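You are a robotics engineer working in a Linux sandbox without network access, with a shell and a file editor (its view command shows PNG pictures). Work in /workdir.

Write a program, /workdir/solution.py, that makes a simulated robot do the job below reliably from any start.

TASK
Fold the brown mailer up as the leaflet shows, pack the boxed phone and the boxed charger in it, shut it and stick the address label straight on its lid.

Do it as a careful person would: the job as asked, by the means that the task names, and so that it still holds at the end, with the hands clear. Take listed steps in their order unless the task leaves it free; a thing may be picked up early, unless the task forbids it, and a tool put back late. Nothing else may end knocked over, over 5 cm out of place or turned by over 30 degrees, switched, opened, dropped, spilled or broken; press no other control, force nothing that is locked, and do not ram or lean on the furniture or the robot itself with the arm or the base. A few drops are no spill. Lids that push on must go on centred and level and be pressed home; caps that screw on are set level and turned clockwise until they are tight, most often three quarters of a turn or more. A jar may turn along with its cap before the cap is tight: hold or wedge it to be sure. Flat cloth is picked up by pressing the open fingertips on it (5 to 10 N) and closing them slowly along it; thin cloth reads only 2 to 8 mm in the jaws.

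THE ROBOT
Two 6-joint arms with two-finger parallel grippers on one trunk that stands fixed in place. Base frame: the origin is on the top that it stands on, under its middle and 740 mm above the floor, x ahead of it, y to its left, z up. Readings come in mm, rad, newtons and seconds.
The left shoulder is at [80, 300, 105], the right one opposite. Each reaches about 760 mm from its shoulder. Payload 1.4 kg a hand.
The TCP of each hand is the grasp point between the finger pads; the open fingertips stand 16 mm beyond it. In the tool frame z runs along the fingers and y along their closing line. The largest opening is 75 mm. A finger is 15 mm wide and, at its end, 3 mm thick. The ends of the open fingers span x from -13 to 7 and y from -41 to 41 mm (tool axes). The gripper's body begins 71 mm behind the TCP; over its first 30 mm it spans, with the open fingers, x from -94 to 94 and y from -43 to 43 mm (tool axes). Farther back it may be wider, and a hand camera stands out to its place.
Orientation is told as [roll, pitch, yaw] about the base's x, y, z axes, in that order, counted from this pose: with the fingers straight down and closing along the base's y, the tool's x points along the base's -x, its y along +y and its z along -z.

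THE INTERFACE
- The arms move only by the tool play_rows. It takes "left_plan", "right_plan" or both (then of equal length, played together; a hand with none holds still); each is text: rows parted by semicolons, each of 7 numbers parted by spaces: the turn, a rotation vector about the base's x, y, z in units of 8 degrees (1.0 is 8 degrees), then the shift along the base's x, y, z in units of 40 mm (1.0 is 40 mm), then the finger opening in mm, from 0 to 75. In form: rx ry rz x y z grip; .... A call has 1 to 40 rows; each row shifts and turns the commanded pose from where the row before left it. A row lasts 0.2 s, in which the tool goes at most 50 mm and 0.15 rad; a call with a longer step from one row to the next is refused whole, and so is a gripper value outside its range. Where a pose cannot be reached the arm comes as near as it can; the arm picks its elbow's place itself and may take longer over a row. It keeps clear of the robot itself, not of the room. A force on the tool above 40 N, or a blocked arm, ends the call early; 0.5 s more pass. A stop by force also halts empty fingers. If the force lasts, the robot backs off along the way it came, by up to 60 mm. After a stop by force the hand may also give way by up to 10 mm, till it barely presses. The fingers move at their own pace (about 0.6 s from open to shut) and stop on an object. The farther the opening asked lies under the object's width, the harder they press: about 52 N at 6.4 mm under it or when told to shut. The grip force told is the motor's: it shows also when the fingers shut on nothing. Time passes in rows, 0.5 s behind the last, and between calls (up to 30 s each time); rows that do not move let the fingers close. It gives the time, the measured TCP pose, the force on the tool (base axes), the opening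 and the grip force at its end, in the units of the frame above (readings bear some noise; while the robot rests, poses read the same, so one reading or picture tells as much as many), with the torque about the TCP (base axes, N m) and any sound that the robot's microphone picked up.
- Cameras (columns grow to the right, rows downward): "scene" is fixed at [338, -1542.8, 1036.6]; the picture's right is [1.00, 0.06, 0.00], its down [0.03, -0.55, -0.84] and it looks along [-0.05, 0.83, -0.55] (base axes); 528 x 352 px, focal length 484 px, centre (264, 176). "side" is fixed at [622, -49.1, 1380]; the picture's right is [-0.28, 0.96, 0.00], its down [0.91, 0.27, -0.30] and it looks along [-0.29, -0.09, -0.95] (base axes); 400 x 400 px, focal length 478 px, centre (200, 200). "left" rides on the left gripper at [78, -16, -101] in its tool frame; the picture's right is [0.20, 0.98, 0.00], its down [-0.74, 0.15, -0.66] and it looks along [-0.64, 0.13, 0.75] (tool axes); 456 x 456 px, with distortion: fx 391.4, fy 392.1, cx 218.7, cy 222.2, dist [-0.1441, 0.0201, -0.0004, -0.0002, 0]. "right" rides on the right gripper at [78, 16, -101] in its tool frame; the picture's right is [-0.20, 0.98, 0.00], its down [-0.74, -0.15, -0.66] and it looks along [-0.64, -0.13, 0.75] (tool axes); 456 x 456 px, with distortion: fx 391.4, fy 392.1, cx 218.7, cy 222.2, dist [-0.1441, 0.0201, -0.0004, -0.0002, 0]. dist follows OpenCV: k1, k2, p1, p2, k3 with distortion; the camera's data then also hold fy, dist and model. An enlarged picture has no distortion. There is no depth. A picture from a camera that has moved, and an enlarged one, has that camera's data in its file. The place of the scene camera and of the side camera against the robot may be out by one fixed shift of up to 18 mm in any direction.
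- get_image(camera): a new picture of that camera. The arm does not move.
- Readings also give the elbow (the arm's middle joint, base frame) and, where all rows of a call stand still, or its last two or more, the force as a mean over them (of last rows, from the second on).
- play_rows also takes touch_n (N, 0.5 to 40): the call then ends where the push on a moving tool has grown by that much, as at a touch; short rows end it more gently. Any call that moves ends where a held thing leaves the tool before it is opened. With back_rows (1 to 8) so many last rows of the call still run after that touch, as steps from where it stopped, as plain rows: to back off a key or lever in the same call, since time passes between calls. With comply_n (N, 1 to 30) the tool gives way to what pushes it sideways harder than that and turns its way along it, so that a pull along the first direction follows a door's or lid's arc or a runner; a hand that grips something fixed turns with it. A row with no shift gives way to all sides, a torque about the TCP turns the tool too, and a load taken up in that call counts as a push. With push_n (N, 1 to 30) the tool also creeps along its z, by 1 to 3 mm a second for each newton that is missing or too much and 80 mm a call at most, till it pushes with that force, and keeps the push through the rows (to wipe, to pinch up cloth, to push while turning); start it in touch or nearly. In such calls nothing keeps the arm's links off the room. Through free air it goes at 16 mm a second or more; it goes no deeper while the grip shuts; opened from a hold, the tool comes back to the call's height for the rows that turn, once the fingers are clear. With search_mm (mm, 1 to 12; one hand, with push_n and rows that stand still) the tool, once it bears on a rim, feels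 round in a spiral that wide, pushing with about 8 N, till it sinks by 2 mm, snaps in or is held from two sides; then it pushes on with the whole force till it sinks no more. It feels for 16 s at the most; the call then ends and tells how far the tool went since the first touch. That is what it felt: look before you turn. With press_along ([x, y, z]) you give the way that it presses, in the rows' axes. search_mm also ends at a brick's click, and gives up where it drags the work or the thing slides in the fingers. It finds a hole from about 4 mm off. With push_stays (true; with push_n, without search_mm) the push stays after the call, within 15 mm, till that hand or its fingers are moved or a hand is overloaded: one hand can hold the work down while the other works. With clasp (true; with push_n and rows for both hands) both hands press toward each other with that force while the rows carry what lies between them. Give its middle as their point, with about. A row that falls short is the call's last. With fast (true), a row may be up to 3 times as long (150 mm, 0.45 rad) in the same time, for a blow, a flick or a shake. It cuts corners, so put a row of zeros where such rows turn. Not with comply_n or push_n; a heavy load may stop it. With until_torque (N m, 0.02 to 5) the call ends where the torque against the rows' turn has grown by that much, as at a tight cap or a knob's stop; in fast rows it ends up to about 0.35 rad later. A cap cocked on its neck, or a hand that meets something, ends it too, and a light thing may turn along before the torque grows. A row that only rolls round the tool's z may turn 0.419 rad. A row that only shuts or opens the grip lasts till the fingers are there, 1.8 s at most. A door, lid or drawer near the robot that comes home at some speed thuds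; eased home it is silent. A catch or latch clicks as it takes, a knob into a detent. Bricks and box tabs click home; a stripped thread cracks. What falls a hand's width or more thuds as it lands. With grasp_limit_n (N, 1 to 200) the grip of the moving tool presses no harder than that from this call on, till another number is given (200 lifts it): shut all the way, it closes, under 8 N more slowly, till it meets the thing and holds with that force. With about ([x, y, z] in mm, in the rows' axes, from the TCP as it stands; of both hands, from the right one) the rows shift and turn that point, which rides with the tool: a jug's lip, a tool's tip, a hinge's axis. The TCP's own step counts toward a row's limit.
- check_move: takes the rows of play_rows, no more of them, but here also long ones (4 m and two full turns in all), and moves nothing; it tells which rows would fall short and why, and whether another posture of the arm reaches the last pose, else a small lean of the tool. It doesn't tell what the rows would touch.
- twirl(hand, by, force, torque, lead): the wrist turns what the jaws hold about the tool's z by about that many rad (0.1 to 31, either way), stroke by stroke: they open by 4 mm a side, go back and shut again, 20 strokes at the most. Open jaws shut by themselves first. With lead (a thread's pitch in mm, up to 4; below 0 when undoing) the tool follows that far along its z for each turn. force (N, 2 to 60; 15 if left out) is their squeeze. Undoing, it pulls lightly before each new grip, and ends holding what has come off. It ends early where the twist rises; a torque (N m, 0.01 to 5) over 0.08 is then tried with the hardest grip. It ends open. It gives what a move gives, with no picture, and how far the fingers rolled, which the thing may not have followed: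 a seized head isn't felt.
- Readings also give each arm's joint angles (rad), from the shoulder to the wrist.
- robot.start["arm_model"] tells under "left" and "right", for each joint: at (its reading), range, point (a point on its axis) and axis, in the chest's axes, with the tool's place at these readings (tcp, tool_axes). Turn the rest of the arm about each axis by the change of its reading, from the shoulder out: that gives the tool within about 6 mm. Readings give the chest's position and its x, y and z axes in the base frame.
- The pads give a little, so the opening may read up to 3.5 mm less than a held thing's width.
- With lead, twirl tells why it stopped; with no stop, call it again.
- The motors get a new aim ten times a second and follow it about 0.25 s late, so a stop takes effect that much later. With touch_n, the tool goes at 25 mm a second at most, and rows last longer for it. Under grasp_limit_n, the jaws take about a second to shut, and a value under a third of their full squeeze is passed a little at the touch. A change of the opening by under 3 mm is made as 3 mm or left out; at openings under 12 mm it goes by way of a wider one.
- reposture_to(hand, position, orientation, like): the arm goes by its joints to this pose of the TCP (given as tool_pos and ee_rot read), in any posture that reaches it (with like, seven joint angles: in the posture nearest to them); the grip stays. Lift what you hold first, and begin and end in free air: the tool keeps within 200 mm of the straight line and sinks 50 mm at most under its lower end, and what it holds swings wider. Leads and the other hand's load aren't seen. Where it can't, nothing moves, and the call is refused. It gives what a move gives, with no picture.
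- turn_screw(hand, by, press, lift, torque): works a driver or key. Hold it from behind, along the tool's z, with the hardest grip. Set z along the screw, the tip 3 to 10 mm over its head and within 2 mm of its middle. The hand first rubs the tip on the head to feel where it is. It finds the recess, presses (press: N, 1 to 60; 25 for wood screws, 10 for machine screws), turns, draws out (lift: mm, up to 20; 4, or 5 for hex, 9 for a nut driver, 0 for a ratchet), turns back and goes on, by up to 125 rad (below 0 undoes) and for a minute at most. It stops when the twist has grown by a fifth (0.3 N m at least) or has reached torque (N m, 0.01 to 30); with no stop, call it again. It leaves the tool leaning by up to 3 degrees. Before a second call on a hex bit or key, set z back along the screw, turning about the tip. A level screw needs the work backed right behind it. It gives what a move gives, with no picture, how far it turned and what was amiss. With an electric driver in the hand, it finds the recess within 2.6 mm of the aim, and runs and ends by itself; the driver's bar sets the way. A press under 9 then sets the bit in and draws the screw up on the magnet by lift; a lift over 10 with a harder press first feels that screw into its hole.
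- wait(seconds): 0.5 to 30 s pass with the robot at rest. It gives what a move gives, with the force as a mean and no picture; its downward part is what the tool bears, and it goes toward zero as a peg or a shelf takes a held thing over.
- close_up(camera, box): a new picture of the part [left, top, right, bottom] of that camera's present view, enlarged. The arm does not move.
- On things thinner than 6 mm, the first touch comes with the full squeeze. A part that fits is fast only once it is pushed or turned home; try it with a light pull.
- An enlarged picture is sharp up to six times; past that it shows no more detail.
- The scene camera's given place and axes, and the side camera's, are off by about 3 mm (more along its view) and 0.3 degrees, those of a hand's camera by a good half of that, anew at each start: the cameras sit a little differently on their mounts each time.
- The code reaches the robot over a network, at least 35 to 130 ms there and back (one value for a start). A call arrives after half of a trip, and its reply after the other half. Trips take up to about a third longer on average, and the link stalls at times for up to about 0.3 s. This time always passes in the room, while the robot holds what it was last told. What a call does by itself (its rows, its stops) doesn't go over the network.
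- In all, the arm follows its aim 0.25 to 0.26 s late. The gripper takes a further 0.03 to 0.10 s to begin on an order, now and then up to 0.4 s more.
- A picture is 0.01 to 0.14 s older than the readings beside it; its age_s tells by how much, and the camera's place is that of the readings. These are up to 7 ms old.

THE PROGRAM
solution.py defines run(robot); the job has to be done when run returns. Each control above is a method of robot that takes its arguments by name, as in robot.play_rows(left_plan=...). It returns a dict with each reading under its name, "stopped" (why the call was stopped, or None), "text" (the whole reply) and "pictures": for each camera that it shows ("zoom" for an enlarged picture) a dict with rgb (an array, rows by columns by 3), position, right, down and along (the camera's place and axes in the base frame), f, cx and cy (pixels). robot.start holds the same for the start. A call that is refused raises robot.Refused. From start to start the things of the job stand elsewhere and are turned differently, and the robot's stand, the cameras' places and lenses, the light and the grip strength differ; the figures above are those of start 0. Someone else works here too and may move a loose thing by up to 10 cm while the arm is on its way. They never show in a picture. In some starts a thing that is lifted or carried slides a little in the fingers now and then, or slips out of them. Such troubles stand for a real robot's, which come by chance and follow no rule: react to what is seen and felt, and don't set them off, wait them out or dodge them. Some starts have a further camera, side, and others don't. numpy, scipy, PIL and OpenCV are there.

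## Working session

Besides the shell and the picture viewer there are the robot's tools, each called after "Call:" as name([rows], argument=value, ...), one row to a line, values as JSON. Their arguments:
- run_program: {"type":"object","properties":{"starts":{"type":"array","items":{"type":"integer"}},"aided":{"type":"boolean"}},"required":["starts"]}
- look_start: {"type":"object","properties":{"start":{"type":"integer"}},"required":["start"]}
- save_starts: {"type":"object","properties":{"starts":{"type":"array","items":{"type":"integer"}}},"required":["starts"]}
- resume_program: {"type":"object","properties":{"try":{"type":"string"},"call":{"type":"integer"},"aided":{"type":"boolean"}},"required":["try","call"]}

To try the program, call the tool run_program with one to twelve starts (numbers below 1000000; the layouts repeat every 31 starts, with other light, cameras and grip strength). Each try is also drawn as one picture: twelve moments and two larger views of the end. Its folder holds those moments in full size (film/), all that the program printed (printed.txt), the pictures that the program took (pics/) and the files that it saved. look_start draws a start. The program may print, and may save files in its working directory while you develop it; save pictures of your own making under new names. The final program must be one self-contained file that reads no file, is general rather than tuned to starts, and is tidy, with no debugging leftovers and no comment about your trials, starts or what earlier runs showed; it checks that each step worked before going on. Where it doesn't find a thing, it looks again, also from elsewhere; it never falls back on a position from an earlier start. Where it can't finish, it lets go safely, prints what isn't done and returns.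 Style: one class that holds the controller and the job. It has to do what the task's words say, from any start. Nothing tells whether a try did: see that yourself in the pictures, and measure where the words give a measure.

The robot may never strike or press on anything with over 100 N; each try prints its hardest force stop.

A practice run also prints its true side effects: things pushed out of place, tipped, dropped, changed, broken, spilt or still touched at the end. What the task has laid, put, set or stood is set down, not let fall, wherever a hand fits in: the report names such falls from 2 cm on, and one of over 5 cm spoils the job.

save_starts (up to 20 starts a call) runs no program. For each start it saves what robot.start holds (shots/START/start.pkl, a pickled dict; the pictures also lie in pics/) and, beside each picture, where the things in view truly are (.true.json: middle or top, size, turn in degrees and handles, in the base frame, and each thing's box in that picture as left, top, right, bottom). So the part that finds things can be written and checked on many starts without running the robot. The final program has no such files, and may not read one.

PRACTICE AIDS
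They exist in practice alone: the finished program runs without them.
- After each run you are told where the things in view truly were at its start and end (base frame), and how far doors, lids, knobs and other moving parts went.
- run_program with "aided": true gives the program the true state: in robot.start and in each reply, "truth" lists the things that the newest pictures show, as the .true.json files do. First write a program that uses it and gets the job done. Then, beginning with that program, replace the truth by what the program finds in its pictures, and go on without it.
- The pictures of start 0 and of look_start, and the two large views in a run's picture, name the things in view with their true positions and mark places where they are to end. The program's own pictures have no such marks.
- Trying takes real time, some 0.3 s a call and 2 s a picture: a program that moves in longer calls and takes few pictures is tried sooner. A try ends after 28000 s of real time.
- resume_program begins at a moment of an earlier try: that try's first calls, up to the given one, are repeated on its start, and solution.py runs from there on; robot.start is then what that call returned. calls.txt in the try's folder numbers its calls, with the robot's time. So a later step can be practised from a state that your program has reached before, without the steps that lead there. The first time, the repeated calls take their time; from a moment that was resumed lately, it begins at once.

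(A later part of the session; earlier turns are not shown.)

```bash
cd /workdir; cat src/b_arm.py src/c_plan.py
```

```text
class MailerJob:
    """The controller of both arms, what they see, and the job."""

    def __init__(self, robot):
        self.robot = robot
        self.reading = robot.start
        self.arms = {hand: self.arm_geometry(robot.start['arm_model'][hand]) for hand in HANDS}
        self.cameras = dict(robot.start['pictures'])
        self.fixed_cameras = [camera for camera in ('side', 'scene') if camera in self.cameras]
        self.errors = {part: np.zeros(6) for part in (*product(HANDS, ('joints', 'base', 'hand camera')),
                                                      *product(self.fixed_cameras, ['fixed camera']))}
        self.grip = {hand: np.clip(self.opening(hand), 0, 75) for hand in HANDS}
        self.aim, self.sent, self.heard = {}, {}, ''
        self.anchor(*HANDS)
        self.hand_camera = {hand: inverse(self.read_pose(hand)) @ eye_of(self.cameras[hand]) for hand in HANDS}
        self.sheet = self.flat_sheet()
        self.box, self.edge, self.wall = None, np.inf, self.arms['left'].foot[1] + 120
        self.folds = dict.fromkeys(HINGES, 0.0)
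        self.things, self.packed, self.load = {}, [], dict.fromkeys(HANDS, np.zeros((0, 4)))
        self.random = np.random.default_rng(0)

    # ---------------------------------------------------------------- kinematics

    def arm_geometry(self, model):
        """The arm's axes and links in the posture nearest to the model's that points the tool straight down."""
        chest = np.array(self.reading['chest position'])
        arm = Record(at=np.array(model['at'])[JOINTS], range=np.array(model['range'])[JOINTS].T,
                     point=np.array(model['point'])[JOINTS] + chest, axis=unit(np.array(model['axis'])[JOINTS]))
        home = vec(0, *arm.at[1:3], np.pi - arm.at[1:3].sum(), np.pi / 2, 0)
        links = self.links(arm, home)
        arm.rest = arm.at
        arm.at, arm.axis, arm.point = home, rotate(links, arm.axis), rotate(links, arm.point) + links[:, :3, 3]
        arm.tool = links[5] @ pose(rotation(rotation_vector(np.array(model['tool_axes']).T)), model['tcp'] + chest)
        arm.foot, wrist = arm.point[0] * [1, 1, 0], vec(*arm.point[5, :2], arm.point[4, 2])
        arm.plane = [complex(x - arm.foot[0], z) for x, _, z in (*arm.point[1:4], wrist)]
        arm.wrist = apply(inverse(arm.tool), wrist)
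        arm.sense = np.sign([arm.axis[0, 2], 1, 1, 1, arm.axis[4, 0], arm.axis[5, 2]])
        return arm

    @staticmethod
    def links(arm, joints):
        links = turn(arm.axis * np.degrees(joints - arm.at)[..., None], arm.point)
        for j in range(1, 6):
            links[..., j, :, :] = links[..., j - 1, :, :] @ links[..., j, :, :]
        return links

    def forward(self, hand, joints):
        return self.links(self.arms[hand], joints)[..., 5, :, :] @ self.arms[hand].tool

    def solve(self, hand, target):
        """The joint angles of a pose, and by how many degrees they stay within their ranges."""
        arm = self.arms[hand]
        wrist = apply(target, arm.wrist) - arm.foot
        heading = np.arctan2(wrist[..., 1], wrist[..., 0])
        axes = target[..., :3, :3] * np.diag(TOOL_DOWN)
        level = (axes[..., 0, :] + 1j * axes[..., 1, :]) * np.exp(-1j * heading)[..., None]
        pitch = np.arctan2(level[..., 2].real, axes[..., 2, 2])
        swing = -np.arcsin(np.clip(level[..., 2].imag, -1, 1))
        spin = np.arctan2(level[..., 0].imag, level[..., 1].imag)
        shoulder, elbow, knuckle, centre = arm.plane
        upper, fore = elbow - shoulder, knuckle - elbow
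        span = norm(wrist[..., :2]) + 1j * wrist[..., 2] + (knuckle - centre) * np.exp(-1j * pitch) - shoulder
        cosine = (abs(span) ** 2 - abs(upper) ** 2 - abs(fore) ** 2) / (2 * abs(upper) * abs(fore))
        bend = np.angle(fore / upper) + np.arccos(np.clip(cosine, -1, 1))
        lift = -np.angle(span / (upper + fore * np.exp(-1j * bend)))
        joints = arm.at + arm.sense * vec(heading, lift, bend, pitch - lift - bend, swing, spin)
        low, high = self.limits(hand)
        room = np.degrees(np.minimum(joints - low, high - joints).min(-1))
        return joints, np.min([room, 100 * (0.95 - cosine), self.unfolded(joints)], 0)

    def limits(self, hand):
        return self.arms[hand].range + np.radians(self.errors[hand, 'joints'])

    @staticmethod
    def unfolded(joints):
        """By how many degrees the elbow may bend further before the hand meets its own arm."""
        return 169 - np.degrees(joints[..., 2] + joints[..., 3] / 2)

    def sag(self, hand, joints):
        """How far the arm's own weight bends each joint beyond its reading."""
        arm = self.arms[hand]
        links, point = self.links(arm, joints), arm.point
        middles = np.array([point[0], (point[1] + point[2]) / 2, (point[2] + point[3]) / 2 + [40, 0, 0], point[4],
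                            point[5] + [0, 0, 20], point[5] + [-5, 0, -50]])
        borne = np.triu(np.ones((6, 6))) * vec(0, 1.3, 0.9, 0.45, 0.35, 0.7) * 9.81e-3
        lever = (borne @ (rotate(links, middles) + links[..., :3, 3])
                 - borne.sum(1)[:, None] * (rotate(links, point) + links[..., :3, 3]))
        return SAG_PER_NM * np.cross(lever, rotate(links, arm.axis))[..., 2]

    def correction(self, hand, joints):
        """The motion from where the TCP reads at these joint angles to where it truly is.

        The joints' offsets turn the tool in its resting posture, but don't shift it there.
        """
        arm, offsets = self.arms[hand], np.radians(self.errors[hand, 'joints'])
        bent, base = joints + offsets + np.radians(self.sag(hand, joints)), BASE_LEAN + self.errors[hand, 'base']
        true, read, true_rest, read_rest = self.forward(hand, np.array([bent, joints, arm.rest + offsets, arm.rest]))
        return shift(base[3:] - (true_rest - read_rest)[:3, 3]) @ turn(base[:3], arm.foot) @ true @ inverse(read)

    # ---------------------------------------------------------------- readings

    def joints(self, hand):
        return np.array(self.reading[hand + '_joint angles'])[JOINTS]

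    def read_pose(self, hand):
        axes = Rotation.from_euler('xyz', self.reading[hand + '_ee_rot']).as_matrix()
        return pose(axes @ TOOL_DOWN, self.reading[hand + '_tool_pos'])

    def tool(self, hand):
        return self.correction(hand, self.joints(hand)) @ self.read_pose(hand)

    def tip(self, hand):
        return apply(self.tool(hand), TIP)

    def lag(self, hand):
        return apply(self.aim[hand], TIP) - self.tip(hand)

    def force(self, hand):
        return np.array(self.reading.get(hand + '_mean force', self.reading[hand + '_wrist_force']))

    def opening(self, hand):
        return self.reading[hand + '_gripper_width']

    def take(self, reply):
        self.reading = reply
        self.heard += ' '.join(re.findall('heard:.*', reply['text']))

    def wait(self, seconds):
        self.take(self.robot.wait(seconds=seconds))

    # ---------------------------------------------------------------- motion

    def anchor(self, *hands):
        """Count the next rows from where the hands have got to."""
        for hand in hands:
            self.aim[hand], self.sent[hand] = self.tool(hand), self.read_pose(hand)

    def command(self, hand, target):
        """The pose to ask for so that the TCP truly gets to the target."""
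        asked = target
        for _ in range(2):
            asked = inverse(self.correction(hand, self.solve(hand, asked)[0])) @ target
        return asked

    def row(self, hand, target, opening):
        last = self.sent[hand]
        if not np.allclose(target, self.aim[hand], atol=1e-6):
            self.sent[hand] = self.command(hand, target)
        self.aim[hand], self.grip[hand] = target, opening
        numbers = [*rotation_vector(self.sent[hand] @ inverse(last)) / 8, *(self.sent[hand] - last)[:3, 3] / 40]
        return ' '.join(f'{number:.5f}' for number in numbers) + f' {opening:.1f}'

    def move(self, hand, *path, grip=None, step=10.0, rest=0, both=False, **options):
        """Take a hand through poses in rows of `step` mm, and return whether it got to the end.

        `grip` is an opening to take at once, or a list of openings to reach along with the poses. With `both`, the
        other hand goes along as if the two were one body.
        """
        path, other = path or [self.aim[hand]], inverse(self.aim[hand]) @ self.aim[OTHER[hand]]
        grips = np.broadcast_to(self.grip[hand] if grip is None else grip, len(path))
        rows = [(self.aim[hand], self.grip[hand] if np.ndim(grip) else grips[0])]
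        for target, opening in zip(path, grips):
            last, was = rows[-1]
            count = max(norm((target - last)[:3, 3]) / step, norm(rotation_vector(target @ inverse(last))) / min(7, step))
            parts = np.linspace(0, 1, int(count) + 2)[1:]
            rows += zip(between(last, target, parts), was + parts * (opening - was))
        rows = rows[1:] + rows[-1:] * rest
        for first in range(0, len(rows), 40):
            plans = {hand + '_plan': ';'.join(self.row(hand, *row) for row in rows[first:first + 40])}
            if both:
                plans[OTHER[hand] + '_plan'] = ';'.join(self.row(OTHER[hand], target @ other, opening)
                                                        for target, opening in rows[first:first + 40])
            self.take(self.robot.play_rows(**plans, **options))
            if self.reading['stopped'] or 'out of reach' in self.reading['text']:
                self.anchor(hand)
                slipped = re.search(r'row (\d+).*left the tool', self.reading['text'])
                if not slipped:
                    return False
                poses, openings = zip(*rows[first + int(slipped[1]):] or rows[-1:])
                return self.move(hand, *poses, grip=openings, step=1.2 * step, **options)
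        return True

    def nudge(self, hand, offset, **options):
        return self.move(hand, shift(offset) @ self.aim[hand], **options)

    def strain(self, hand, goal, most, grip=None, within=2.5):
        """Lead the command ahead of a loaded tool, by `most` mm at the most, until its tip is at the goal."""
        for share in (0.75, 1, 1):
            lead = share * self.lag(hand)
            if not self.move(hand, shift(lead * most / max(most, norm(lead))) @ goal, grip=grip, step=4):
                return False
            if norm(apply(goal, TIP) - self.tip(hand)) < within:
                break
        return True

    def press(self, hand, force, rows=9):
        """Bear on what lies just below the fingers, and keep bearing on it."""
        return self.move(hand, rest=rows, push_n=force, press_along=[0, 0, -1], push_stays=True)

    def rise(self, hand, height):
        self.anchor(hand)
        return self.nudge(hand, vec(0, 0, height), step=12)

    def withdraw(self, hand, distance):
        self.anchor(hand)
        return self.move(hand, backed(self.aim[hand], distance), step=12)

    # ---------------------------------------------------------------- keeping clear

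    def balls(self, hand, target, joints, opening):
        """The hand and its arm as balls; the first four are the ends of the fingers."""
        arm = self.arms[hand]
        parts = np.vstack([np.repeat(FINGER, 2, 0), PALM, vec(*HAND_CAMERA) * [1, -OUTWARD[hand], 1, 1],
                           self.load[hand]])
        finger = np.r_[np.tile(SIDES, len(FINGER)), np.zeros(len(parts) - 2 * len(FINGER))]
        parts[finger < 0, 1] *= -1
        spread = np.multiply.outer(opening, finger / 2)[..., None] * target[..., None, :3, 1]
        lift, bend, pitch = np.moveaxis(np.exp(-1j * np.cumsum((joints - arm.at)[..., 1:4, None], -2)), -2, 0)
        shoulder, elbow, knuckle, wrist = arm.plane
        upper, fore = (elbow - shoulder) * lift, (knuckle - elbow) * bend
        spots = shoulder + np.concatenate([upper * np.linspace(0.5, 1, 3), upper + fore * np.linspace(0.06 + 0.2j, 1, 6),
                                           upper + fore + (wrist - knuckle + vec(0, 62)) * pitch], -1)
        level = spots.real * np.exp(1j * arm.sense[0] * joints[..., :1])
        centres = np.concatenate([apply(target, parts[:, :3]) + spread,
                                  arm.foot + vec(level.real, level.imag, spots.imag)], -2)
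        return vec(*np.moveaxis(centres, -1, 0), np.r_[parts[:, 3], np.full(spots.shape[-1], 40.0)])

    def balls_at(self, hand, target, opening=0.0):
        return self.balls(hand, target, self.solve(hand, target)[0], opening)

    def balls_now(self, hand):
        return self.balls(hand, self.tool(hand), self.joints(hand), self.opening(hand))

    def room_blocks(self, skip=()):
        """The table, the robot's pole and shoulders, all that lies behind and beside it, and the things."""
        blocks = [block(WORLD, (-500, -1500, -60), (min(self.edge, 900), 1500, 0)),
                  block(WORLD, (-50, -50, 0), (50, 50, 900)), block(WORLD, (-500, -1500, 0), (-60, 1500, 500)),
                  *[block(shift(self.arms[hand].foot), (-42, -42, 0), (42, 42, 145)) for hand in HANDS],
                  block(WORLD, (-500, self.wall - 8, -300), (1500, 1500, 900))]
        if not self.things:
            return blocks + [block(WORLD, (170, -1500, 0), (900, 1500, SIZES['feeder'][2]))]
        return blocks + [block(frame, np.multiply(SIZES[name], (-0.5, -0.5, 0)), np.multiply(SIZES[name], (0.5, 0.5, 1)))
                         for name, frame in self.things.items() if name not in skip]

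    def surroundings(self, box=None, folds=None, skip=()):
        """The room's blocks and the mailer's panels, as they are or as they will be."""
        box, blocks = self.box if box is None else box, self.room_blocks(skip)
        for name, panel in panel_poses({**self.folds, **(folds or {})}).items():
            if name not in skip and box is not None:
                low, high = np.min(PANELS[name][3], 0), np.max(PANELS[name][3], 0) - (25 * (name[0] == 'wing'), 0)
                blocks.append(block(box @ panel, (*low, 0), (*high, CARD)))
        return np.stack(np.broadcast_arrays(*blocks, WORLD if box is None else box)[:-1], -3)

    def trouble(self, hand, target, blocks, opening=0.0, other=None, margin=5.0):
        """Zero where the arm reaches a pose with room to spare, and the greater the less it does."""
        joints, room = self.solve(hand, target)
        balls = self.balls(hand, target, joints, opening)
        trouble = short_of(room, margin) ** 2 + (short_of(gaps(balls[..., 4:, :], blocks), margin) ** 2).sum(-1) / 4
        return trouble if other is None else trouble + short_of(apart(balls, other), margin + 4) ** 2 / 4

    def route(self, hand, first, last, blocks, opening, wary):
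        """Poses through free air from one pose to another, along which every joint turns evenly; None if none."""
        weight, (low, high) = np.degrees(vec(7, 7, 6, 4, 3.5, 2)), self.limits(hand)
        ends, other = np.clip(self.solve(hand, np.array([first, last]))[0], low, high), self.balls_now(OTHER[hand])

        def steps(a, b, size):
            return np.linspace(a, b, int(norm((b - a) * weight) / size) + 2)[1:]

        def clearance(joints):
            balls = self.balls(hand, self.forward(hand, joints), joints, opening)
            return np.min([gaps(balls, blocks).min(-1), apart(balls, other) + 8, 6 * self.unfolded(joints)], 0)

        def free(a, b, margin):
            joints = steps(a, b, 18)
            near_ends = (end_gaps - 2 + 0.1 * norm((joints[:, None] - ends) * weight)).min(1)
            return (clearance(joints) >= np.minimum(margin, near_ends)).all()

        def sample():
            lifted = shift(vec(*self.random.normal(0, 60, 2), self.random.uniform(0, 220))) @ between(
                first, last, np.clip(self.random.uniform(-0.3, 1.3), 0, 1))
            spread = self.random.normal(0, self.random.choice([0.1, 0.3, 0.6]), 6)
            return np.clip(self.solve(hand, lifted)[0] + spread, low + 0.07, high - 0.07)

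        def search(margin, tries):
            if free(*ends, margin):
                return list(ends)
            trees = [[[end]] for end in ends]
            for _ in range(tries):
                joints, reached = sample(), []
                for tree in trees:
                    way = tree[norm((np.array([way[-1] for way in tree]) - joints) * weight).argmin()]
                    for end in (joints, steps(way[-1], joints, 90)[0]):
                        if free(way[-1], end, margin):
                            tree.append(way + [end])
                            reached += [tree[-1]] * (end is joints)
                            break
                if len(reached) == 2:
                    return shorten(reached[0] + reached[1][-2::-1], margin)
            return None

        def shorten(way, margin):
            for _ in range(4):
                way = way[:1] + [q for a, b in zip(way, way[1:]) for q in steps(a, b, 90)]
                short, k = way[:1], 0
                while k < len(way) - 1:
                    k = next(n for n in range(len(way) - 1, k, -1) if n == k + 1 or free(way[k], way[n], margin))
                    short.append(way[k])
                way = short[::-1]
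            return way

        end_gaps = clearance(ends)
        way = wary and search(45, 300) or search(24, 150) or search(12, 300) or search(4, 400)
        return way and [*self.forward(hand, np.vstack([steps(a, b, 42) for a, b in zip(way, way[1:])]))[:-1], last]

    def travel(self, hand, goal, grip=None, blocks=None):
        """Move a hand through free air as near to a goal as it reaches, and make up for what the arm falls short."""
        (joints, room), (low, high) = self.solve(hand, goal), self.limits(hand)
        if room < 1:
            goal = self.forward(hand, np.clip(joints, low + 0.03, high - 0.03))
        blocks = self.surroundings() if blocks is None else blocks
        for attempt in range(3):
            self.anchor(hand)
            path = self.route(hand, self.aim[hand], goal, blocks, self.grip[hand] if grip is None else grip, attempt > 0)
            require(path, f'the {hand} arm finds no free way')
            if self.move(hand, *path, grip=grip, step=45):
                self.anchor(hand)
                return norm(self.tip(hand) - apply(goal, TIP)) < 2.5 or self.move(hand, goal)
        raise RuntimeError(f'the {hand} arm was stopped on its way')
```

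```bash
cd /workdir; cat src/d_see.py src/e_find.py src/e_look.py
```

```text
    # ---------------------------------------------------------------- pictures

    def view(self, camera, picture):
        """A picture as the logarithms of its colours, at twice its size and blank where the robot is in the way."""
        rgb, focal, centre = picture['rgb'], vec(picture['f'], picture.get('fy', picture['f'])), vec(picture['cx'], picture['cy'])
        if 'dist' in picture:
            lens = np.array([[focal[0], 0, centre[0]], [0, focal[1], centre[1]], [0, 0, 1]])
            rgb = cv2.undistort(rgb, lens, np.array(picture['dist'], float))
        colour = cv2.resize(np.log(cv2.GaussianBlur(rgb.astype(np.float32), (0, 0), 0.7) + 6), None, fx=2, fy=2)
        view = Record(camera=camera, colour=colour, focal=2 * focal, centre=2 * centre, given=eye_of(picture),
                      joints=self.joints(camera) if camera in HANDS else None)
        view.eye = self.eye(view)
        pixels = grid(*[np.arange(4, size, 8) for size in colour.shape[:2]])[:, ::-1]
        rays = rotate(view.eye, vec(*((pixels - view.centre) / view.focal).T, 1))
        stands = [(-z / 4, 0, z, 50 if z < 60 else 25) for z in range(0, 900, 30)]
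        stands += [(*self.arms[hand].foot[:2], z, 42) for hand in HANDS for z in (10, 60, 110, 160)]
        robot = hidden(view.eye[:3, 3], rays, np.vstack([stands, *map(self.balls_now, HANDS)]))
        robot = robot.reshape(len(range(4, len(colour), 8)), -1).astype(np.uint8)
        colour[cv2.resize(robot, colour.shape[1::-1], interpolation=cv2.INTER_NEAREST) > 0] = np.nan
        colour[[0, -1]] = colour[:, [0, -1]] = np.nan
        return view

    def eye(self, view):
        """Where the camera of a view truly stood."""
        if view.camera not in HANDS:
            return view.given @ from_six(self.errors[view.camera, 'fixed camera'])
        return self.correction(view.camera, view.joints) @ view.given @ from_six(self.errors[view.camera, 'hand camera'])

    def snap(self, camera):
        return self.view(camera, self.robot.get_image(camera=camera)['pictures'][camera])

    def zoom(self, camera, points, margin=30.0):
        """An enlarged view of some points by a fixed camera."""
        picture = self.cameras[camera]
        size = np.array(picture['rgb'].shape[1::-1])
        local = apply(inverse(eye_of(picture)), points)
        pixels = picture['f'] * local[:, :2] / local[:, 2:] + (picture['cx'], picture['cy'])
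        share = ((np.ptp(pixels, axis=0) / 2 + picture['f'] * margin / local[:, 2].mean()) / size).max()
        half = size * np.clip(share, 1 / 12, 1 / 2)
        middle = np.clip((pixels.min(0) + pixels.max(0)) / 2, half, size - half)
        reply = self.robot.close_up(camera=camera, box=[int(k) for k in (*middle - half, *middle + half)])
        return self.view(camera, reply['pictures']['zoom'])

    def park(self, hand, points, blocks=None, balls=None):
        """Take a hand to where it hides the least of some points from the fixed cameras, clear of blocks and balls."""
        heading, radius, height = grid(np.arange(-10, 100, 15) * OUTWARD[hand], (190, 250, 320), (170, 230, 290)).T
        places = self.arms[hand].foot + vec(radius * cos(heading), radius * sin(heading), height)
        axes = tool_axes(heading + 180, (radius + 1.6 * height - 470) / 7)
        poses = np.array([self.tool(hand), *tip_pose(axes, places)])
        joints = self.solve(hand, poses)[0]
        shade = [hidden(eye, points - eye, self.balls(hand, poses, joints, self.grip[hand])).mean(-1)
                 for eye in (eye_of(self.cameras[camera])[:3, 3] for camera in self.fixed_cameras)]
        trouble = self.trouble(hand, poses, self.surroundings() if blocks is None else blocks, self.grip[hand],
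                               self.balls_now(OTHER[hand]) if balls is None else balls, 15)
        best = np.argmin(np.dot((20, 10)[:len(shade)], shade) + norm(joints - joints[0]) / 2 + trouble / 20)
        if best:
            self.travel(hand, poses[best])

    # ---------------------------------------------------------------- outlines

    @staticmethod
    def flat_sheet():
        """Points on the edges of all panels, and a map of which panel lies at each half millimetre of the blank."""
        chart, edges = np.full((1300, 1300), 255, np.uint8), []
        for panel, (*_, corners) in enumerate(PANELS.values()):
            cv2.fillPoly(chart, [np.int32(2 * np.array(corners)[:, ::-1] + 650)], panel)
            edges += [(*point, *way, panel) for point, way in zip(*along_lines([*corners, corners[0]], 5))]
        edges = np.array(edges)
        return Record(chart=chart, points=edges[:, :3], ways=edges[:, 3:6], panel=edges[:, 6].astype(int))

    def mailer_points(self, box=None, folds=None):
        panels = np.array(list(panel_poses({**self.folds, **(folds or {})}).values()))[self.sheet.panel]
        return apply(self.box if box is None else box, rotate(panels, self.sheet.points) + panels[:, :3, 3])

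    def mailer_outline(self, view, box, folds):
        """The edges of the faces that a camera sees, with their insides to the left."""
        sheet, eye = self.sheet, view.eye[:3, 3]
        panels = box @ np.array(list(panel_poses(folds).values()))
        eyes = apply(inverse(panels), eye)
        facing = np.sign(eyes[sheet.panel, 2])
        own = panels[sheet.panel]
        points = rotate(own, sheet.points + np.cross(sheet.ways, WORLD[2, :3]) + vec(0, 0, CARD * (facing > 0))) + own[:, :3, 3]
        ways, sight = rotate(own, sheet.ways) * facing[:, None], unit(points - eye)

        def depths(probes):
            """How far behind each probe every panel lies in the line of sight; infinite where it does not."""
            rays = apply(inverse(panels), probes) - eyes[:, None]
            part = (CARD / 2 - eyes[:, None, 2]) / (rays[..., 2] + 1e-9)
            x, y = np.moveaxis(np.clip(2 * (eyes[:, None] + part[..., None] * rays) + 650, 0, 1299).astype(int), -1, 0)[:2]
            return np.where(sheet.chart[x, y] == np.arange(len(panels))[:, None], (part - 1) * norm(probes - eye), np.inf)

        across = unit(np.cross(sight, ways))
        within, beyond = depths(points - 1.5 * across), depths(points + 3 * across).min(0)
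        within[sheet.panel, np.arange(len(points))] = np.inf
        seen = (within.min(0) > -1) & (beyond > 8)
        return Record(points=points, ways=ways, seen=seen, tint=BROWN * np.isinf(beyond)[:, None],
                      shade=np.isfinite(beyond) / 0.3)

    @staticmethod
    def thing_outline(name, frame, spacing=5.0):
        lines = [(*point, *way, *tint) for corners, tint in LOOKS[name]
                 for point, way in zip(*along_lines(corners, spacing))]
        points, ways, tint = np.split(np.array(lines), 3, 1)
        return Record(points=apply(frame, points + vec(0, 0, SIZES[name][2])), ways=rotate(frame, ways), tint=tint,
                      seen=np.ones(len(lines), bool), shade=np.zeros(len(lines)))

    @staticmethod
    def edge_outline(*corners):
        points, ways = along_lines(corners, 8)
        return Record(points=points, ways=ways, tint=np.tile(CREAM, (len(points), 1)), seen=np.ones(len(points), bool),
                      shade=np.zeros(len(points)))

    # ---------------------------------------------------------------- matching outlines to pictures

    @staticmethod
    def project(view, points):
        local = apply(inverse(view.eye), points)
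        scale = view.focal / np.maximum(local[..., 2:], 1)
        return scale * local[..., :2] + view.centre, scale

    def contrast(self, view, outline, offsets, span, motion=WORLD):
        """How well the colours step across an outline shifted outward by each offset; NaN where it isn't seen.

        Also returns the outline's pixels and the pixel step of one millimetre outward.
        """
        points = apply(motion, outline.points)
        pixels, scale = self.project(view, points)
        ahead = unit(self.project(view, apply(motion, outline.points + outline.ways))[0] - pixels)
        outward = scale * vec(-ahead[..., 1], ahead[..., 0])
        colours = []
        for side in (-1, 1):
            spots = pixels[..., None, :] + outward[..., None, :] * (
                np.array(offsets)[:, None] + side * np.maximum(span, 3 / scale[..., None, :1]))
            spots = np.clip(spots, 0, np.subtract(view.colour.shape[1::-1], 1)).astype(int)
            colours.append(view.colour[spots[..., 1], spots[..., 0]])
        step = colours[0] - colours[1]
        strength = (step * outline.tint[:, None]).sum(-1) + outline.shade[:, None] * abs(step @ BRIGHT)
        return np.where(outline.seen[:, None], strength, np.nan), pixels, outward

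    def support(self, views, outline, slack=2.0):
        """The contrast, from 0 to 1, at each point of an outline that one of the views shows."""
        offsets = np.linspace(-slack, slack, 5)
        found = np.concatenate([self.contrast(view, outline(view), offsets, 2.0)[0].max(1) for view in views])
        return np.clip(found[np.isfinite(found)], 0, 1)

    def search(self, views, outline, motions, span):
        """The motion that takes an outline to where the views show it best."""
        scores = np.zeros(len(motions))
        for view in views:
            edges = outline(view)
            few = np.flatnonzero(edges.seen & (edges.shade == 0))
            edges = Record(**{key: part[few[::1 + len(few) // 60]] for key, part in vars(edges).items()})
            for first in range(0, len(motions), 2000):
                strength = self.contrast(view, edges, [0], span, motions[first:first + 2000])[0]
                scores[first:first + 2000] += np.nansum(np.clip(strength, -0.5, 1) - 0.2, (1, 2))
        return motions[scores.argmax()]

    def fit(self, views, outline, spread, reaches):
        """The change, of about the given spread, that lays `outline(view, change)` on the edges in the views.

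        Also returns how much the edges tell about it, as the inverse of its covariance.
        """
        change, prior = np.zeros(len(spread)), np.diag(np.asarray(spread, float) ** -2)
        for reach in reaches:
            slopes, misses, weights = [], [], []
            offsets = np.linspace(-reach, reach, 1 + 2 * min(30, int(2 * reach)))
            for view in views:
                strength, pixels, outward = self.contrast(view, outline(view, change), offsets, max(1.5, reach / 8))
                best = (np.nan_to_num(strength) * np.exp(-0.5 * (offsets / reach) ** 2)).argmax(1)
                peak = strength[np.arange(len(best)), best]
                found = (peak > 0.35) & (np.isfinite(strength).mean(1) > 0.6)
                moved = [self.project(view, outline(view, change + 0.2 * way).points)[0] for way in np.eye(len(change))]
                slopes.append((((moved - pixels) * outward).sum(-1) / 0.2 / (outward ** 2).sum(-1).clip(1e-9)).T[found])
                misses.append(offsets[best][found])
                weights.append(np.minimum(peak[found], 1))
            slope, miss, weight = map(np.concatenate, (slopes, misses, weights))
            step = np.zeros(len(change))
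            for width in np.geomspace(reach, max(1, reach / 5), 6):
                trust = weight / (1 + ((miss - slope @ step) / width) ** 2) / max(2, reach / 2) ** 2
                information = slope.T @ (slope * trust[:, None])
                step = np.linalg.solve(information + prior, slope.T @ (trust * miss) - prior @ change)
            change = change + step
        return change, information

    # ---------------------------------------------------------------- finding things

    def find_blank(self, view):
        """Take the flat blank to be where a view shows it, and return whether it does."""
        self.box = flat_pose(250, 0, 0)
        for xs, ys, yaws, span in ((range(-120, 140, 20), range(-480, 500, 20), range(0, 360, 8), 16),
                                   (range(-18, 19, 6), range(-18, 19, 6), range(-8, 9, 2), 6)):
            motions = self.box @ flat_pose(*grid(xs, ys, yaws).T) @ inverse(self.box)
            self.box = self.search([view], lambda _: self.mailer_outline(view, self.box, {}), motions, span) @ self.box
        support = self.support([view], lambda _: self.mailer_outline(view, self.box, {}), 6)
        return len(support) > 100 and support.mean() > 0.5

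    def sight(self, view, reaches):
        """The mailer's pose in a camera's frame, and the weights that its six numbers deserve."""
        seen = inverse(view.eye) @ self.box
        spread = (3, 3, 3, 12, 12, 12) if view.camera in HANDS else (0.4, 0.4, 1, 12, 12, 12)
        change, information = self.fit(
            [view], lambda _, change: self.mailer_outline(view, view.eye @ from_six(change) @ seen, self.folds),
            spread, reaches)
        seen = from_six(change) @ seen
        support = self.support([view], lambda _: self.mailer_outline(view, view.eye @ seen, self.folds))
        doubt = np.linalg.inv(information + 1e-4 * np.eye(6)) + np.diag(np.repeat((0.1, 0.6), 3) ** 2)
        return seen, np.linalg.cholesky(np.linalg.inv(doubt)).T * (len(support) > 40 and support.mean() > 0.6)

    def calibrate(self, views, reaches):
        """Find the errors of the arms and the cameras, and the mailer's pose, that agree best with the views."""
        sights = [self.sight(view, reaches) for view in views]
        box, doubts = self.box, [DOUBTS[kind] for _, kind in self.errors]

        def misses(numbers):
            self.box = box @ flat_pose(*numbers[:3])
            self.errors = dict(zip(self.errors, numbers[3:].reshape(-1, 6)))
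            shifts = [rotate(eye_of(self.cameras[name]), self.errors[name, 'fixed camera'][3:])
                      for name in self.fixed_cameras]
            seen = [weights @ six_numbers(inverse(self.eye(view)) @ self.box @ inverse(place))
                    for view, (place, weights) in zip(views, sights)]
            return np.concatenate([*[miss / (1 + miss @ miss / 20) ** 0.25 for miss in seen], numbers[:3] / 100,
                                   numbers[3:] / np.ravel(doubts), (shifts[0] - shifts[-1]) / 6])

        misses(least_squares(misses, np.concatenate([(0, 0, 0), *self.errors.values()]), max_nfev=6).x)
        for view in views:
            view.eye = self.eye(view)
        return [view for view, (_, weights) in zip(views, sights) if weights.any()]

    def viewpoints(self, hand, points, count):
        """Unlike postures well over the table, in which a hand's camera sees many of some points."""
        x, y, z, camera, lean, roll = self.random.uniform((-100, -330, 95, 0, -45, -50), (230, 330, 240, 360, 40, 50),
                                                          (30000, 6)).T
        poses = tip_pose(tool_axes(camera, lean, roll), self.box[:3, 3] + vec(x, y, z))
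        poses = poses[(self.solve(hand, poses)[1] > 10) & (norm(poses[:, :2, 3] - self.arms[hand].foot[:2]) > 240)][:2000]
        poses = poses[self.trouble(hand, poses, self.surroundings(), 0, self.balls_now(OTHER[hand]), 10) == 0]
        local = apply(inverse(poses @ self.hand_camera[hand]), points)
        x, y = np.moveaxis(local[..., :2] / np.maximum(local[..., 2:], 1), -1, 0)
        worth = np.minimum(0.7, ((abs(x) < 0.52) & (y > -0.52) & (y < 0.3) & (local[..., 2] < 550)).mean(1))
        joints, chosen, unlike = self.solve(hand, poses)[0], [], np.full(len(poses), 3.0)
        for _ in range(count):
            chosen.append(np.argmax(worth ** 1.5 * unlike))
            unlike = np.minimum(unlike, norm((joints - joints[chosen[-1]]) * (2, 2, 2, 1.5, 1.5, 0.5)))
        return poses[sorted(chosen, key=lambda k: joints[k, 5])]

    def find_edge(self, views, ends, way, distances):
        """How far from a line, in the given direction, the views show an edge of the table; None if they don't."""
        way = vec(*way, 0)
        far = self.search(views, lambda _: self.edge_outline(*ends), shift(np.outer(distances, way)), 6)[:3, 3] @ way

        def outline(_, change=(0,)):
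            return self.edge_outline(*(ends + (far + change[0]) * way[:2]))

        far += self.fit(views, outline, [10], (8, 4))[0][0]
        support = self.support(views, outline, 8)
        return far if len(support) > 15 and support.mean() > 0.6 else None

    def find_table(self, views):
        """Find the table's front edge, and its left end, where the wall stands."""
        self.edge = self.find_edge(views, [(0, -650), (0, self.wall)], (1, 0), range(250, 600, 4)) or self.edge
        self.wall = self.find_edge(views, [(min(self.edge, 600), 0), (-50, 0)], (0, 1), range(400, 1000, 4)) or self.wall

    def find_thing(self, name, views, near=None):
        """Look for a thing on the whole table, or near a pose. Returns whether the views show it."""
        frame = WORLD if near is None else near
        sweeps = [(range(40, 460, 12), range(-850, 620, 12), range(0, 360, 18), 9) if near is None else
                  (range(-130, 131, 10), range(-130, 131, 10), range(0, 360, 12), 8),
                  (range(-12, 13, 3), range(-12, 13, 3), range(-16, 17, 4), 4)]
        for xs, ys, yaws, span in sweeps:
            motions = frame @ flat_pose(*grid(xs, ys, yaws).T) @ inverse(frame)
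            frame = self.search(views, lambda _: self.thing_outline(name, frame, 16), motions, span) @ frame
        frame = frame @ flat_pose(*self.fit(
            views, lambda _, change: self.thing_outline(name, frame @ flat_pose(*change)), (6, 6, 6), (6, 3))[0])
        support = self.support(views, lambda _: self.thing_outline(name, frame), 3)
        found = len(support) > 30 and support.mean() > 0.65
        if found:
            self.things[name] = frame
            if name == 'label':
                self.things['feeder'] = frame @ shift((-LABEL_ON_FEEDER, 0, 0))
        return found

    def survey(self):
        """Find the blank, learn the arms' and the cameras' errors from it, and find the table's edge and the things."""
        views = [self.view(camera, picture) for camera, picture in self.cameras.items()]
        require(any(self.find_blank(view) for view in views if view.camera not in HANDS), 'the mailer was not found')
        points = self.mailer_points()[::6]
        self.find_table(views)
        for hand in HANDS:
            self.park(hand, points)
        close = [self.zoom(camera, points) for camera in self.fixed_cameras]
        for hand in HANDS:
            for viewpoint in self.viewpoints(hand, points, 8):
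                self.travel(hand, viewpoint, 0)
                close.append(self.snap(hand))
            self.park(hand, points)
        self.calibrate(close, (30, 20, 12, 6, 3))
        self.calibrate(close, (10, 5, 3))
        views += [self.snap(camera) for camera in self.fixed_cameras]
        for view in views:
            view.eye = self.eye(view)
        self.find_table(views + close)
        for name in LOOKS:
            self.find_thing(name, [view for view in views if view.camera not in HANDS])

    def look(self):
        points = self.mailer_points()[::6]
        for hand in HANDS:
            self.park(hand, points)
        views = [self.zoom(camera, points) for camera in self.fixed_cameras]

    def look_at(self, name, hand):
        views = [self.snap(hand)]
```

```bash
cd /workdir; cat src/f_place.py
```

```text
    # ---------------------------------------------------------------- choosing a way and a place

    def overhang(self, at, targets, margin):
        """The cost of a stop below the table's top that isn't well beyond its edge."""
        return short_of(apply(targets, at.point)[..., 0] - self.edge, margin + 11) ** 2 / 4 * (at.place[2] < 0)

    def screen(self, option, hand, boxes, margin):
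        """Roughly what a way would cost a hand with the mailer at each of many poses."""
        worst, hold = np.zeros(len(boxes)), option.hold

        def judge(hand, at, choices, costs, skip):
            live = np.flatnonzero(worst < HOPELESS)
            targets = boxes[live, None] @ choices
            costs = costs + short_of(self.solve(hand, targets)[1], margin) ** 2
            best = targets[np.arange(len(live)), costs.argmin(1)]
            costs = costs.min(1) + self.overhang(at, best, margin)
            hopeful = costs < HOPELESS
            blocks = self.surroundings(boxes[live[hopeful]], at.folds, {*PANELS} - {'lid', 'flap'} | {*skip})
            balls = self.balls_at(hand, best[hopeful], at.opening)[:, 5::2]
            costs[hopeful] += (short_of(gaps(balls, blocks), margin - 6) ** 2).sum(-1) / 4
            worst[live] = np.maximum(worst[live], costs)

        for at in option.stops[2::2] + option.stops[:2]:
            turns = np.unique(np.vstack([(0, 0, 0), np.diag(at.give), -np.diag(at.give)]), axis=0)
            judge(hand, at, tip_pose(at.axes @ rotation(turns), at.place, at.point), turns.any(1), option.skip)
        if hold:
            axes = hold.axes[::1 + 4 * (len(hold.axes) > 40)]
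            judge(OTHER[hand], stop(hold.spot, None, folds=option.stops[hold.start].folds), tip_pose(axes, hold.spot),
                  (3 + hold.force) * (1 + axes[:, 2, 2]), hold.skip)
        return worst + option.cost

    def plan(self, hand, stops, skip, box, margin):
        """The poses of a hand's stops, each turned from its wished axes no more than it must be, and their costs."""
        poses, costs = [], []
        for at in stops:
            blocks, change = self.surroundings(box, at.folds, skip), np.zeros(3)
            turns = np.unique(grid(*[(-1, 0, 1)] * 3) * np.minimum(at.give, 20), axis=0)
            for size in (0, 1, 0.7, 0.35, 0.15):
                changes = change + size * turns[:None if size else 1]
                targets = box @ tip_pose(at.axes @ rotation(changes), at.place, at.point)
                cost = (self.trouble(hand, targets, blocks, at.opening, None, margin)
                        + ((changes / np.maximum(at.give, 1e-6)) ** 2).sum(1))
                change = changes[cost.argmin()]
                if cost.min() < 0.05:
                    break
            poses.append(targets[cost.argmin()])
            costs.append(cost.min() + self.overhang(at, poses[-1], margin))
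        return np.array(poses), np.array(costs)

    def plan_hold(self, task, margin):
        """The other hand's pose that holds the mailer best and is clear of the work, and its cost."""
        hold, hand = task.way.hold, OTHER[task.hand]
        offsets = np.unique(grid((-1, 0, 1), (-1, -0.5, 0, 0.5, 1), [0]) * hold.play, axis=0)
        poses = task.box @ tip_pose(hold.axes[:, None], hold.spot + offsets).reshape(-1, 4, 4)
        costs = np.add.outer((3 + hold.force) * (1 + hold.axes[:, 2, 2]), (norm(offsets) / 35) ** 2).ravel()
        costs += (short_of(self.solve(hand, poses)[1], margin + 3) ** 2
                  + short_of(self.solve(hand, backed(poses, 60))[1], 3) ** 2
                  + short_of(self.edge - apply(poses, TIP)[:, 0], 20 * bool(hold.force)) ** 2)
        worst = np.zeros(len(poses))
        for k in range(hold.start, len(task.poses)):
            live = np.argsort(costs + worst)[:max(40, 400 >> k - hold.start)]
            poses, costs, worst, at = poses[live], costs[live], worst[live], task.way.stops[k]
            blocks = self.surroundings(task.box, at.folds, hold.skip)
            busy = self.balls_at(task.hand, task.poses[k], at.opening)
            flanks = short_of(gaps(self.balls_at(hand, poses)[:, 8:22], blocks), 14) ** 2
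            worst = np.maximum(worst, self.trouble(hand, poses, blocks, 0, busy, margin) + flanks.sum(-1) / 40)
        best = np.argmin(costs + worst)
        return poses[best], costs[best] + worst[best]

    def best_task(self, ways, box, margin):
        """The cheapest of some ways with the mailer at a pose, planned for both hands."""
        options = [(option, hand) for option in ways for hand in option.hands]
        rough, best = [self.screen(*option, box[None], margin)[0] for option in options], Record(cost=np.inf)
        for k in np.argsort(rough)[:4]:
            if rough[k] < min(HOPELESS, best.cost - 1):
                option, hand = options[k]
                poses, costs = self.plan(hand, option.stops, option.skip, box, margin)
                task = Record(way=option, hand=hand, box=box, poses=poses, hold=None, cost=option.cost + costs.max())
                if option.hold and task.cost < HOPELESS:
                    task.hold, cost = self.plan_hold(task, margin)
                    task.cost += cost
                best = min(best, task, key=lambda task: task.cost)
        return best

    def outlook(self, ways, boxes, margin):
        return np.min([self.screen(option, hand, boxes, margin) for option in ways for hand in option.hands]
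                      + [np.full(len(boxes), np.inf)], 0)

    def leeway(self, boxes):
        """How far the mailer at each pose is from the things around it, and from tipping over the table's edge."""
        points = self.mailer_points(WORLD)[::3]
        stands = [block(shift(foot), (-50, -50, 8), (50, 50, 400)) for foot in (
            (0, 0, 0), *[self.arms[hand].foot for hand in HANDS])]
        low = vec(*np.moveaxis(apply(boxes, points), -1, 0), 0)
        return np.min([gaps(low, np.array(self.room_blocks()[5:])).min(-1),
                       gaps(low[:, points[:, 2] > 12], np.array(stands)).min(-1, initial=99),
                       self.edge - 40 - apply(boxes, points.mean(0))[:, 0],
                       self.edge - 65 * ('phone' in self.packed) - boxes[:, 0, 3]], 0)

    def places(self, yaws):
        """Poses where the mailer may lie, turned by these angles; the first is the present one. Also their leeway."""
        x, y, yaw = grid(np.arange(-195, 200, 15), np.arange(-540, 541, 30), yaws).T
        boxes = flat_pose(x + self.box[0, 3], y + self.box[1, 3], yaw + yaw_of(self.box))
        order = np.argsort(norm(vec(x, y, yaw)))
        within = (boxes[order, 0, 3] > 205) & (abs(boxes[order, 1, 3]) < 420) & (boxes[order, 0, 3] < self.edge)
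        boxes = boxes[order[within | (order == order[0])]]
        leeway = np.concatenate([self.leeway(part) for part in np.array_split(boxes, 20)])
        free = leeway > min(3, leeway[0] - 1)
        return boxes[free], leeway[free]

    def pinchable(self):
        return self.folds['front'] > 50 and self.folds['lid'] < 25

    def grips(self):
        """Ways to take the mailer along, each with its hands' poses in the mailer's frame.

        One hand pinches the front wall once that stands. Else one presses on the mailer, or two where it is to turn.
        """
        if self.pinchable():
            side, along, lean = grid(SIDES, (-25, 25, 55), (0, 14, 28)).T
            poses = tip_pose(tool_axes(90 * side, lean), vec(66.4 + 35 * cos(self.folds['front']), side * along, 36.5))
            return [{hand: grip} for hand in HANDS for grip in poses]
        all_axes, left = tool_axes(*grid(range(0, 360, 45), (0, 16, 32)).T), np.sign(self.box[1, 1])
        if self.folds['lid'] > 80:
            return [{hand: tip_pose(axes, vec(0, 0, 72))} for hand in HANDS for axes in all_axes]
        return [{hand: tip_pose(axes, vec(x, 125 * left * OUTWARD[hand] * (len(hands) - 1), 8)) for hand in hands}
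                for hands in [*zip(HANDS), *[HANDS] * (self.folds['back'] < 20)] for x in (-40, 40) for axes in all_axes]

    def carries(self):
        """Where the mailer can be brought, at what cost, and a function that brings it to one of these places."""
        boxes, leeway = self.places(range(-180, 180, 10) if self.pinchable() else range(-50, 51, 10))
        count, yaws = len(boxes), yaw_of(boxes)
        spots = vec(boxes[:, 0, 3] / 15, boxes[:, 1, 3] / 30, 5.73 * cos(yaws), 5.73 * sin(yaws))
        first, second = cKDTree(spots).query_pairs(1.75, output_type='ndarray').T
        lengths = (norm(spots[first] - spots[second]) / (12 if self.pinchable() else 4)
                   + (short_of(leeway[first] + leeway[second], 36) / 25) ** 2)
        blocks = self.surroundings(boxes, skip=set(PANELS) - ({'lid', 'flap'} if self.folds['lid'] < 80 else {'floor'}))
        grips, edges = [None, *self.grips()], []
        for layer, hands in enumerate(grips[1:], 1):
            able = np.ones(count, bool)
            for hand, grip in hands.items():
                able &= (self.solve(hand, boxes @ grip)[1] > 6) & (self.solve(hand, boxes @ backed(grip, 45))[1] > 2)
                able[able] = gaps(self.balls_at(hand, boxes[able] @ grip)[:, 5::2], blocks[able]).min(-1) > 8
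                able &= apply(boxes @ grip, TIP)[:, 0] < self.edge - 25 + 130 * self.pinchable()
            turning = self.pinchable() or len(hands) > 1
            both, here = able[first] & able[second] & (turning | (abs(yaws[first] - yaws[second]) < 1)), np.flatnonzero(able)
            edges += [vec(count * layer + first[both], count * layer + second[both], lengths[both]),
                      vec(here, count * layer + here, 3.5 + len(hands) / 2 + 2 * grip[2, 2])]
        starts, ends, lengths = np.concatenate(edges).T
        graph = csr_matrix((lengths, (starts.astype(int), ends.astype(int))), (count * len(grips),) * 2)
        costs, before = dijkstra(graph, False, 0, return_predecessors=True)

        def bring(node):
            path = [node]
            while path[0]:
                path.insert(0, before[path[0]])
            for layer, nodes in groupby(path, lambda node: node // count):
                if layer and not self.carry(grips[layer], boxes[np.array([*nodes]) % count]):
                    break

        return boxes, costs[:count] + (short_of(leeway, 20) / 10) ** 2, bring

    def find_place(self, ways, later, limit):
        """A function that brings the mailer to where a step and those after it go best; None if none beats `limit`."""
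        boxes, costs, bring = self.carries()
        nodes, own = np.flatnonzero(costs[1:] < limit) + 1, np.full(len(boxes), np.inf)
        own[nodes] = self.outlook(ways, boxes[nodes], 9)
        nodes = np.flatnonzero(own < HOPELESS)
        costs[nodes] += self.prospect(later, boxes[nodes], 9)
        hopes, best = costs + own, None
        for _ in range(25):
            node = hopes.argmin()
            if hopes[node] > limit - 1:
                break
            cost = self.best_task(ways, boxes[node], 8).cost
            if cost < HOPELESS and cost + costs[node] < limit:
                best, limit = partial(bring, node), cost + costs[node]
            unlike = norm(vec(*(boxes - boxes[node])[:, :2, 3].T / 40, wrap(yaw_of(boxes) - yaw_of(boxes[node])) / 14))
            hopes += np.clip(cost - own[node], 0, 20) * np.exp(-unlike ** 2)
            hopes[node] = np.inf
        return best

    def prospect(self, later, boxes, margin):
        """What it costs that later steps go badly, or not at all, with the mailer at each pose."""
        return sum(np.minimum(step.weight, self.outlook(step.ways(), boxes, margin) / 2) for step in later)

    # ---------------------------------------------------------------- doing a task

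    def make_room(self, hand, poses, blocks=None):
        """Park the other hand clear of where this one is about to go."""
        balls = self.balls_at(hand, np.array([self.tool(hand), *poses]), 40).reshape(-1, 4)
        self.park(OTHER[hand], self.mailer_points()[::12], blocks, balls)

    def set_hold(self, task):
        """Bring the other hand to its hold; the push is raised in steps, since it overshoots."""
        hand, force = OTHER[task.hand], task.way.hold.force
        self.travel(hand, backed(task.hold, 60), 0)
        require(self.move(hand, task.hold, step=10), 'the holding hand was stopped')
        for push in range(min(force, 7), force + 1, 7) if force else ():
            if not self.press(hand, push, 5):
                self.press(hand, push / 2)
                break

    def lift_hold(self, task):
        if task.way.hold and norm((self.tool(OTHER[task.hand]) - task.hold)[:3, 3]) < 40:
            self.withdraw(OTHER[task.hand], 60)

    def follow(self, task):
        """Take a hand through its stops. Where it is stopped before its way out, it goes back the way it came."""
        hand, stops, hold = task.hand, task.way.stops[:task.way.until], task.way.hold
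        if hold and not hold.start:
            self.make_room(OTHER[hand], [backed(task.hold, 60), task.hold])
            self.set_hold(task)
        else:
            self.make_room(hand, task.poses)
        self.travel(hand, task.poses[0], stops[0].opening)
        first, openings = 1, [at.opening for at in stops]
        for end, at in enumerate(stops[1:], 2):
            if not (at.firm or at.then or end == len(stops) or stops[end].firm):
                continue
            poses, grips = task.poses[first:end], openings[first:end]
            if not (self.strain(hand, poses[0], at.firm, grips) if at.firm else
                    self.move(hand, *poses, grip=grips, step=8)):
                reached = first + norm((poses - self.tool(hand))[:, :3, 3]).argmin()
                way_out = slice(reached - 1, None, -1)
                if end == len(stops):
                    way_out = slice(reached, None)
                    self.lift_hold(task)
                self.move(hand, *task.poses[way_out], grip=openings[way_out], step=8)
                break
            if at.then:
                at.then(task)
            first = end
        if end == len(stops):
            self.folds.update(task.way.result)
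        self.lift_hold(task)

    def pause(self, seconds):
        return lambda task: self.wait(seconds)

    def carry(self, grips, boxes):
        """Slide the mailer through poses by some hands' grips, and return whether it came to the last."""
        for hand, grip in grips.items():
            if hand == next(iter(grips)):
                self.make_room(hand, boxes[::2] @ grip, self.surroundings(boxes[::2]).reshape(-1, 4, 4))
            self.travel(hand, self.box @ backed(grip, 45), 40 * self.pinchable())
        poses = np.array([self.box, *boxes[1:]]) @ grip
        if all(self.move(hand, self.box @ grip) for hand, grip in grips.items()):
            if self.pinchable():
                self.move(hand, grip=0)
                self.move(hand, *raised(poses, 7), poses[-1], step=9)
            else:
                pressed = {'push_n': 11, 'press_along': [0, 0, -1], 'step': 5, 'both': len(grips) > 1}
                self.move(hand, *poses[[0] * 7], *poses, **pressed)
                self.nudge(hand, self.lag(hand) * (1, 1, 0), rest=2, **pressed)
            box = self.tool(hand) @ inverse(grip)
            self.box = flat_pose(*box[:2, 3], yaw_of(box))
        for hand in grips:
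            self.move(hand, grip=30 * self.pinchable())
            self.withdraw(hand, 50)
        self.look()
        return norm((self.box - boxes[-1])[:2, 3]) < 20 and abs(wrap(yaw_of(self.box) - yaw_of(boxes[-1]))) < 10
```

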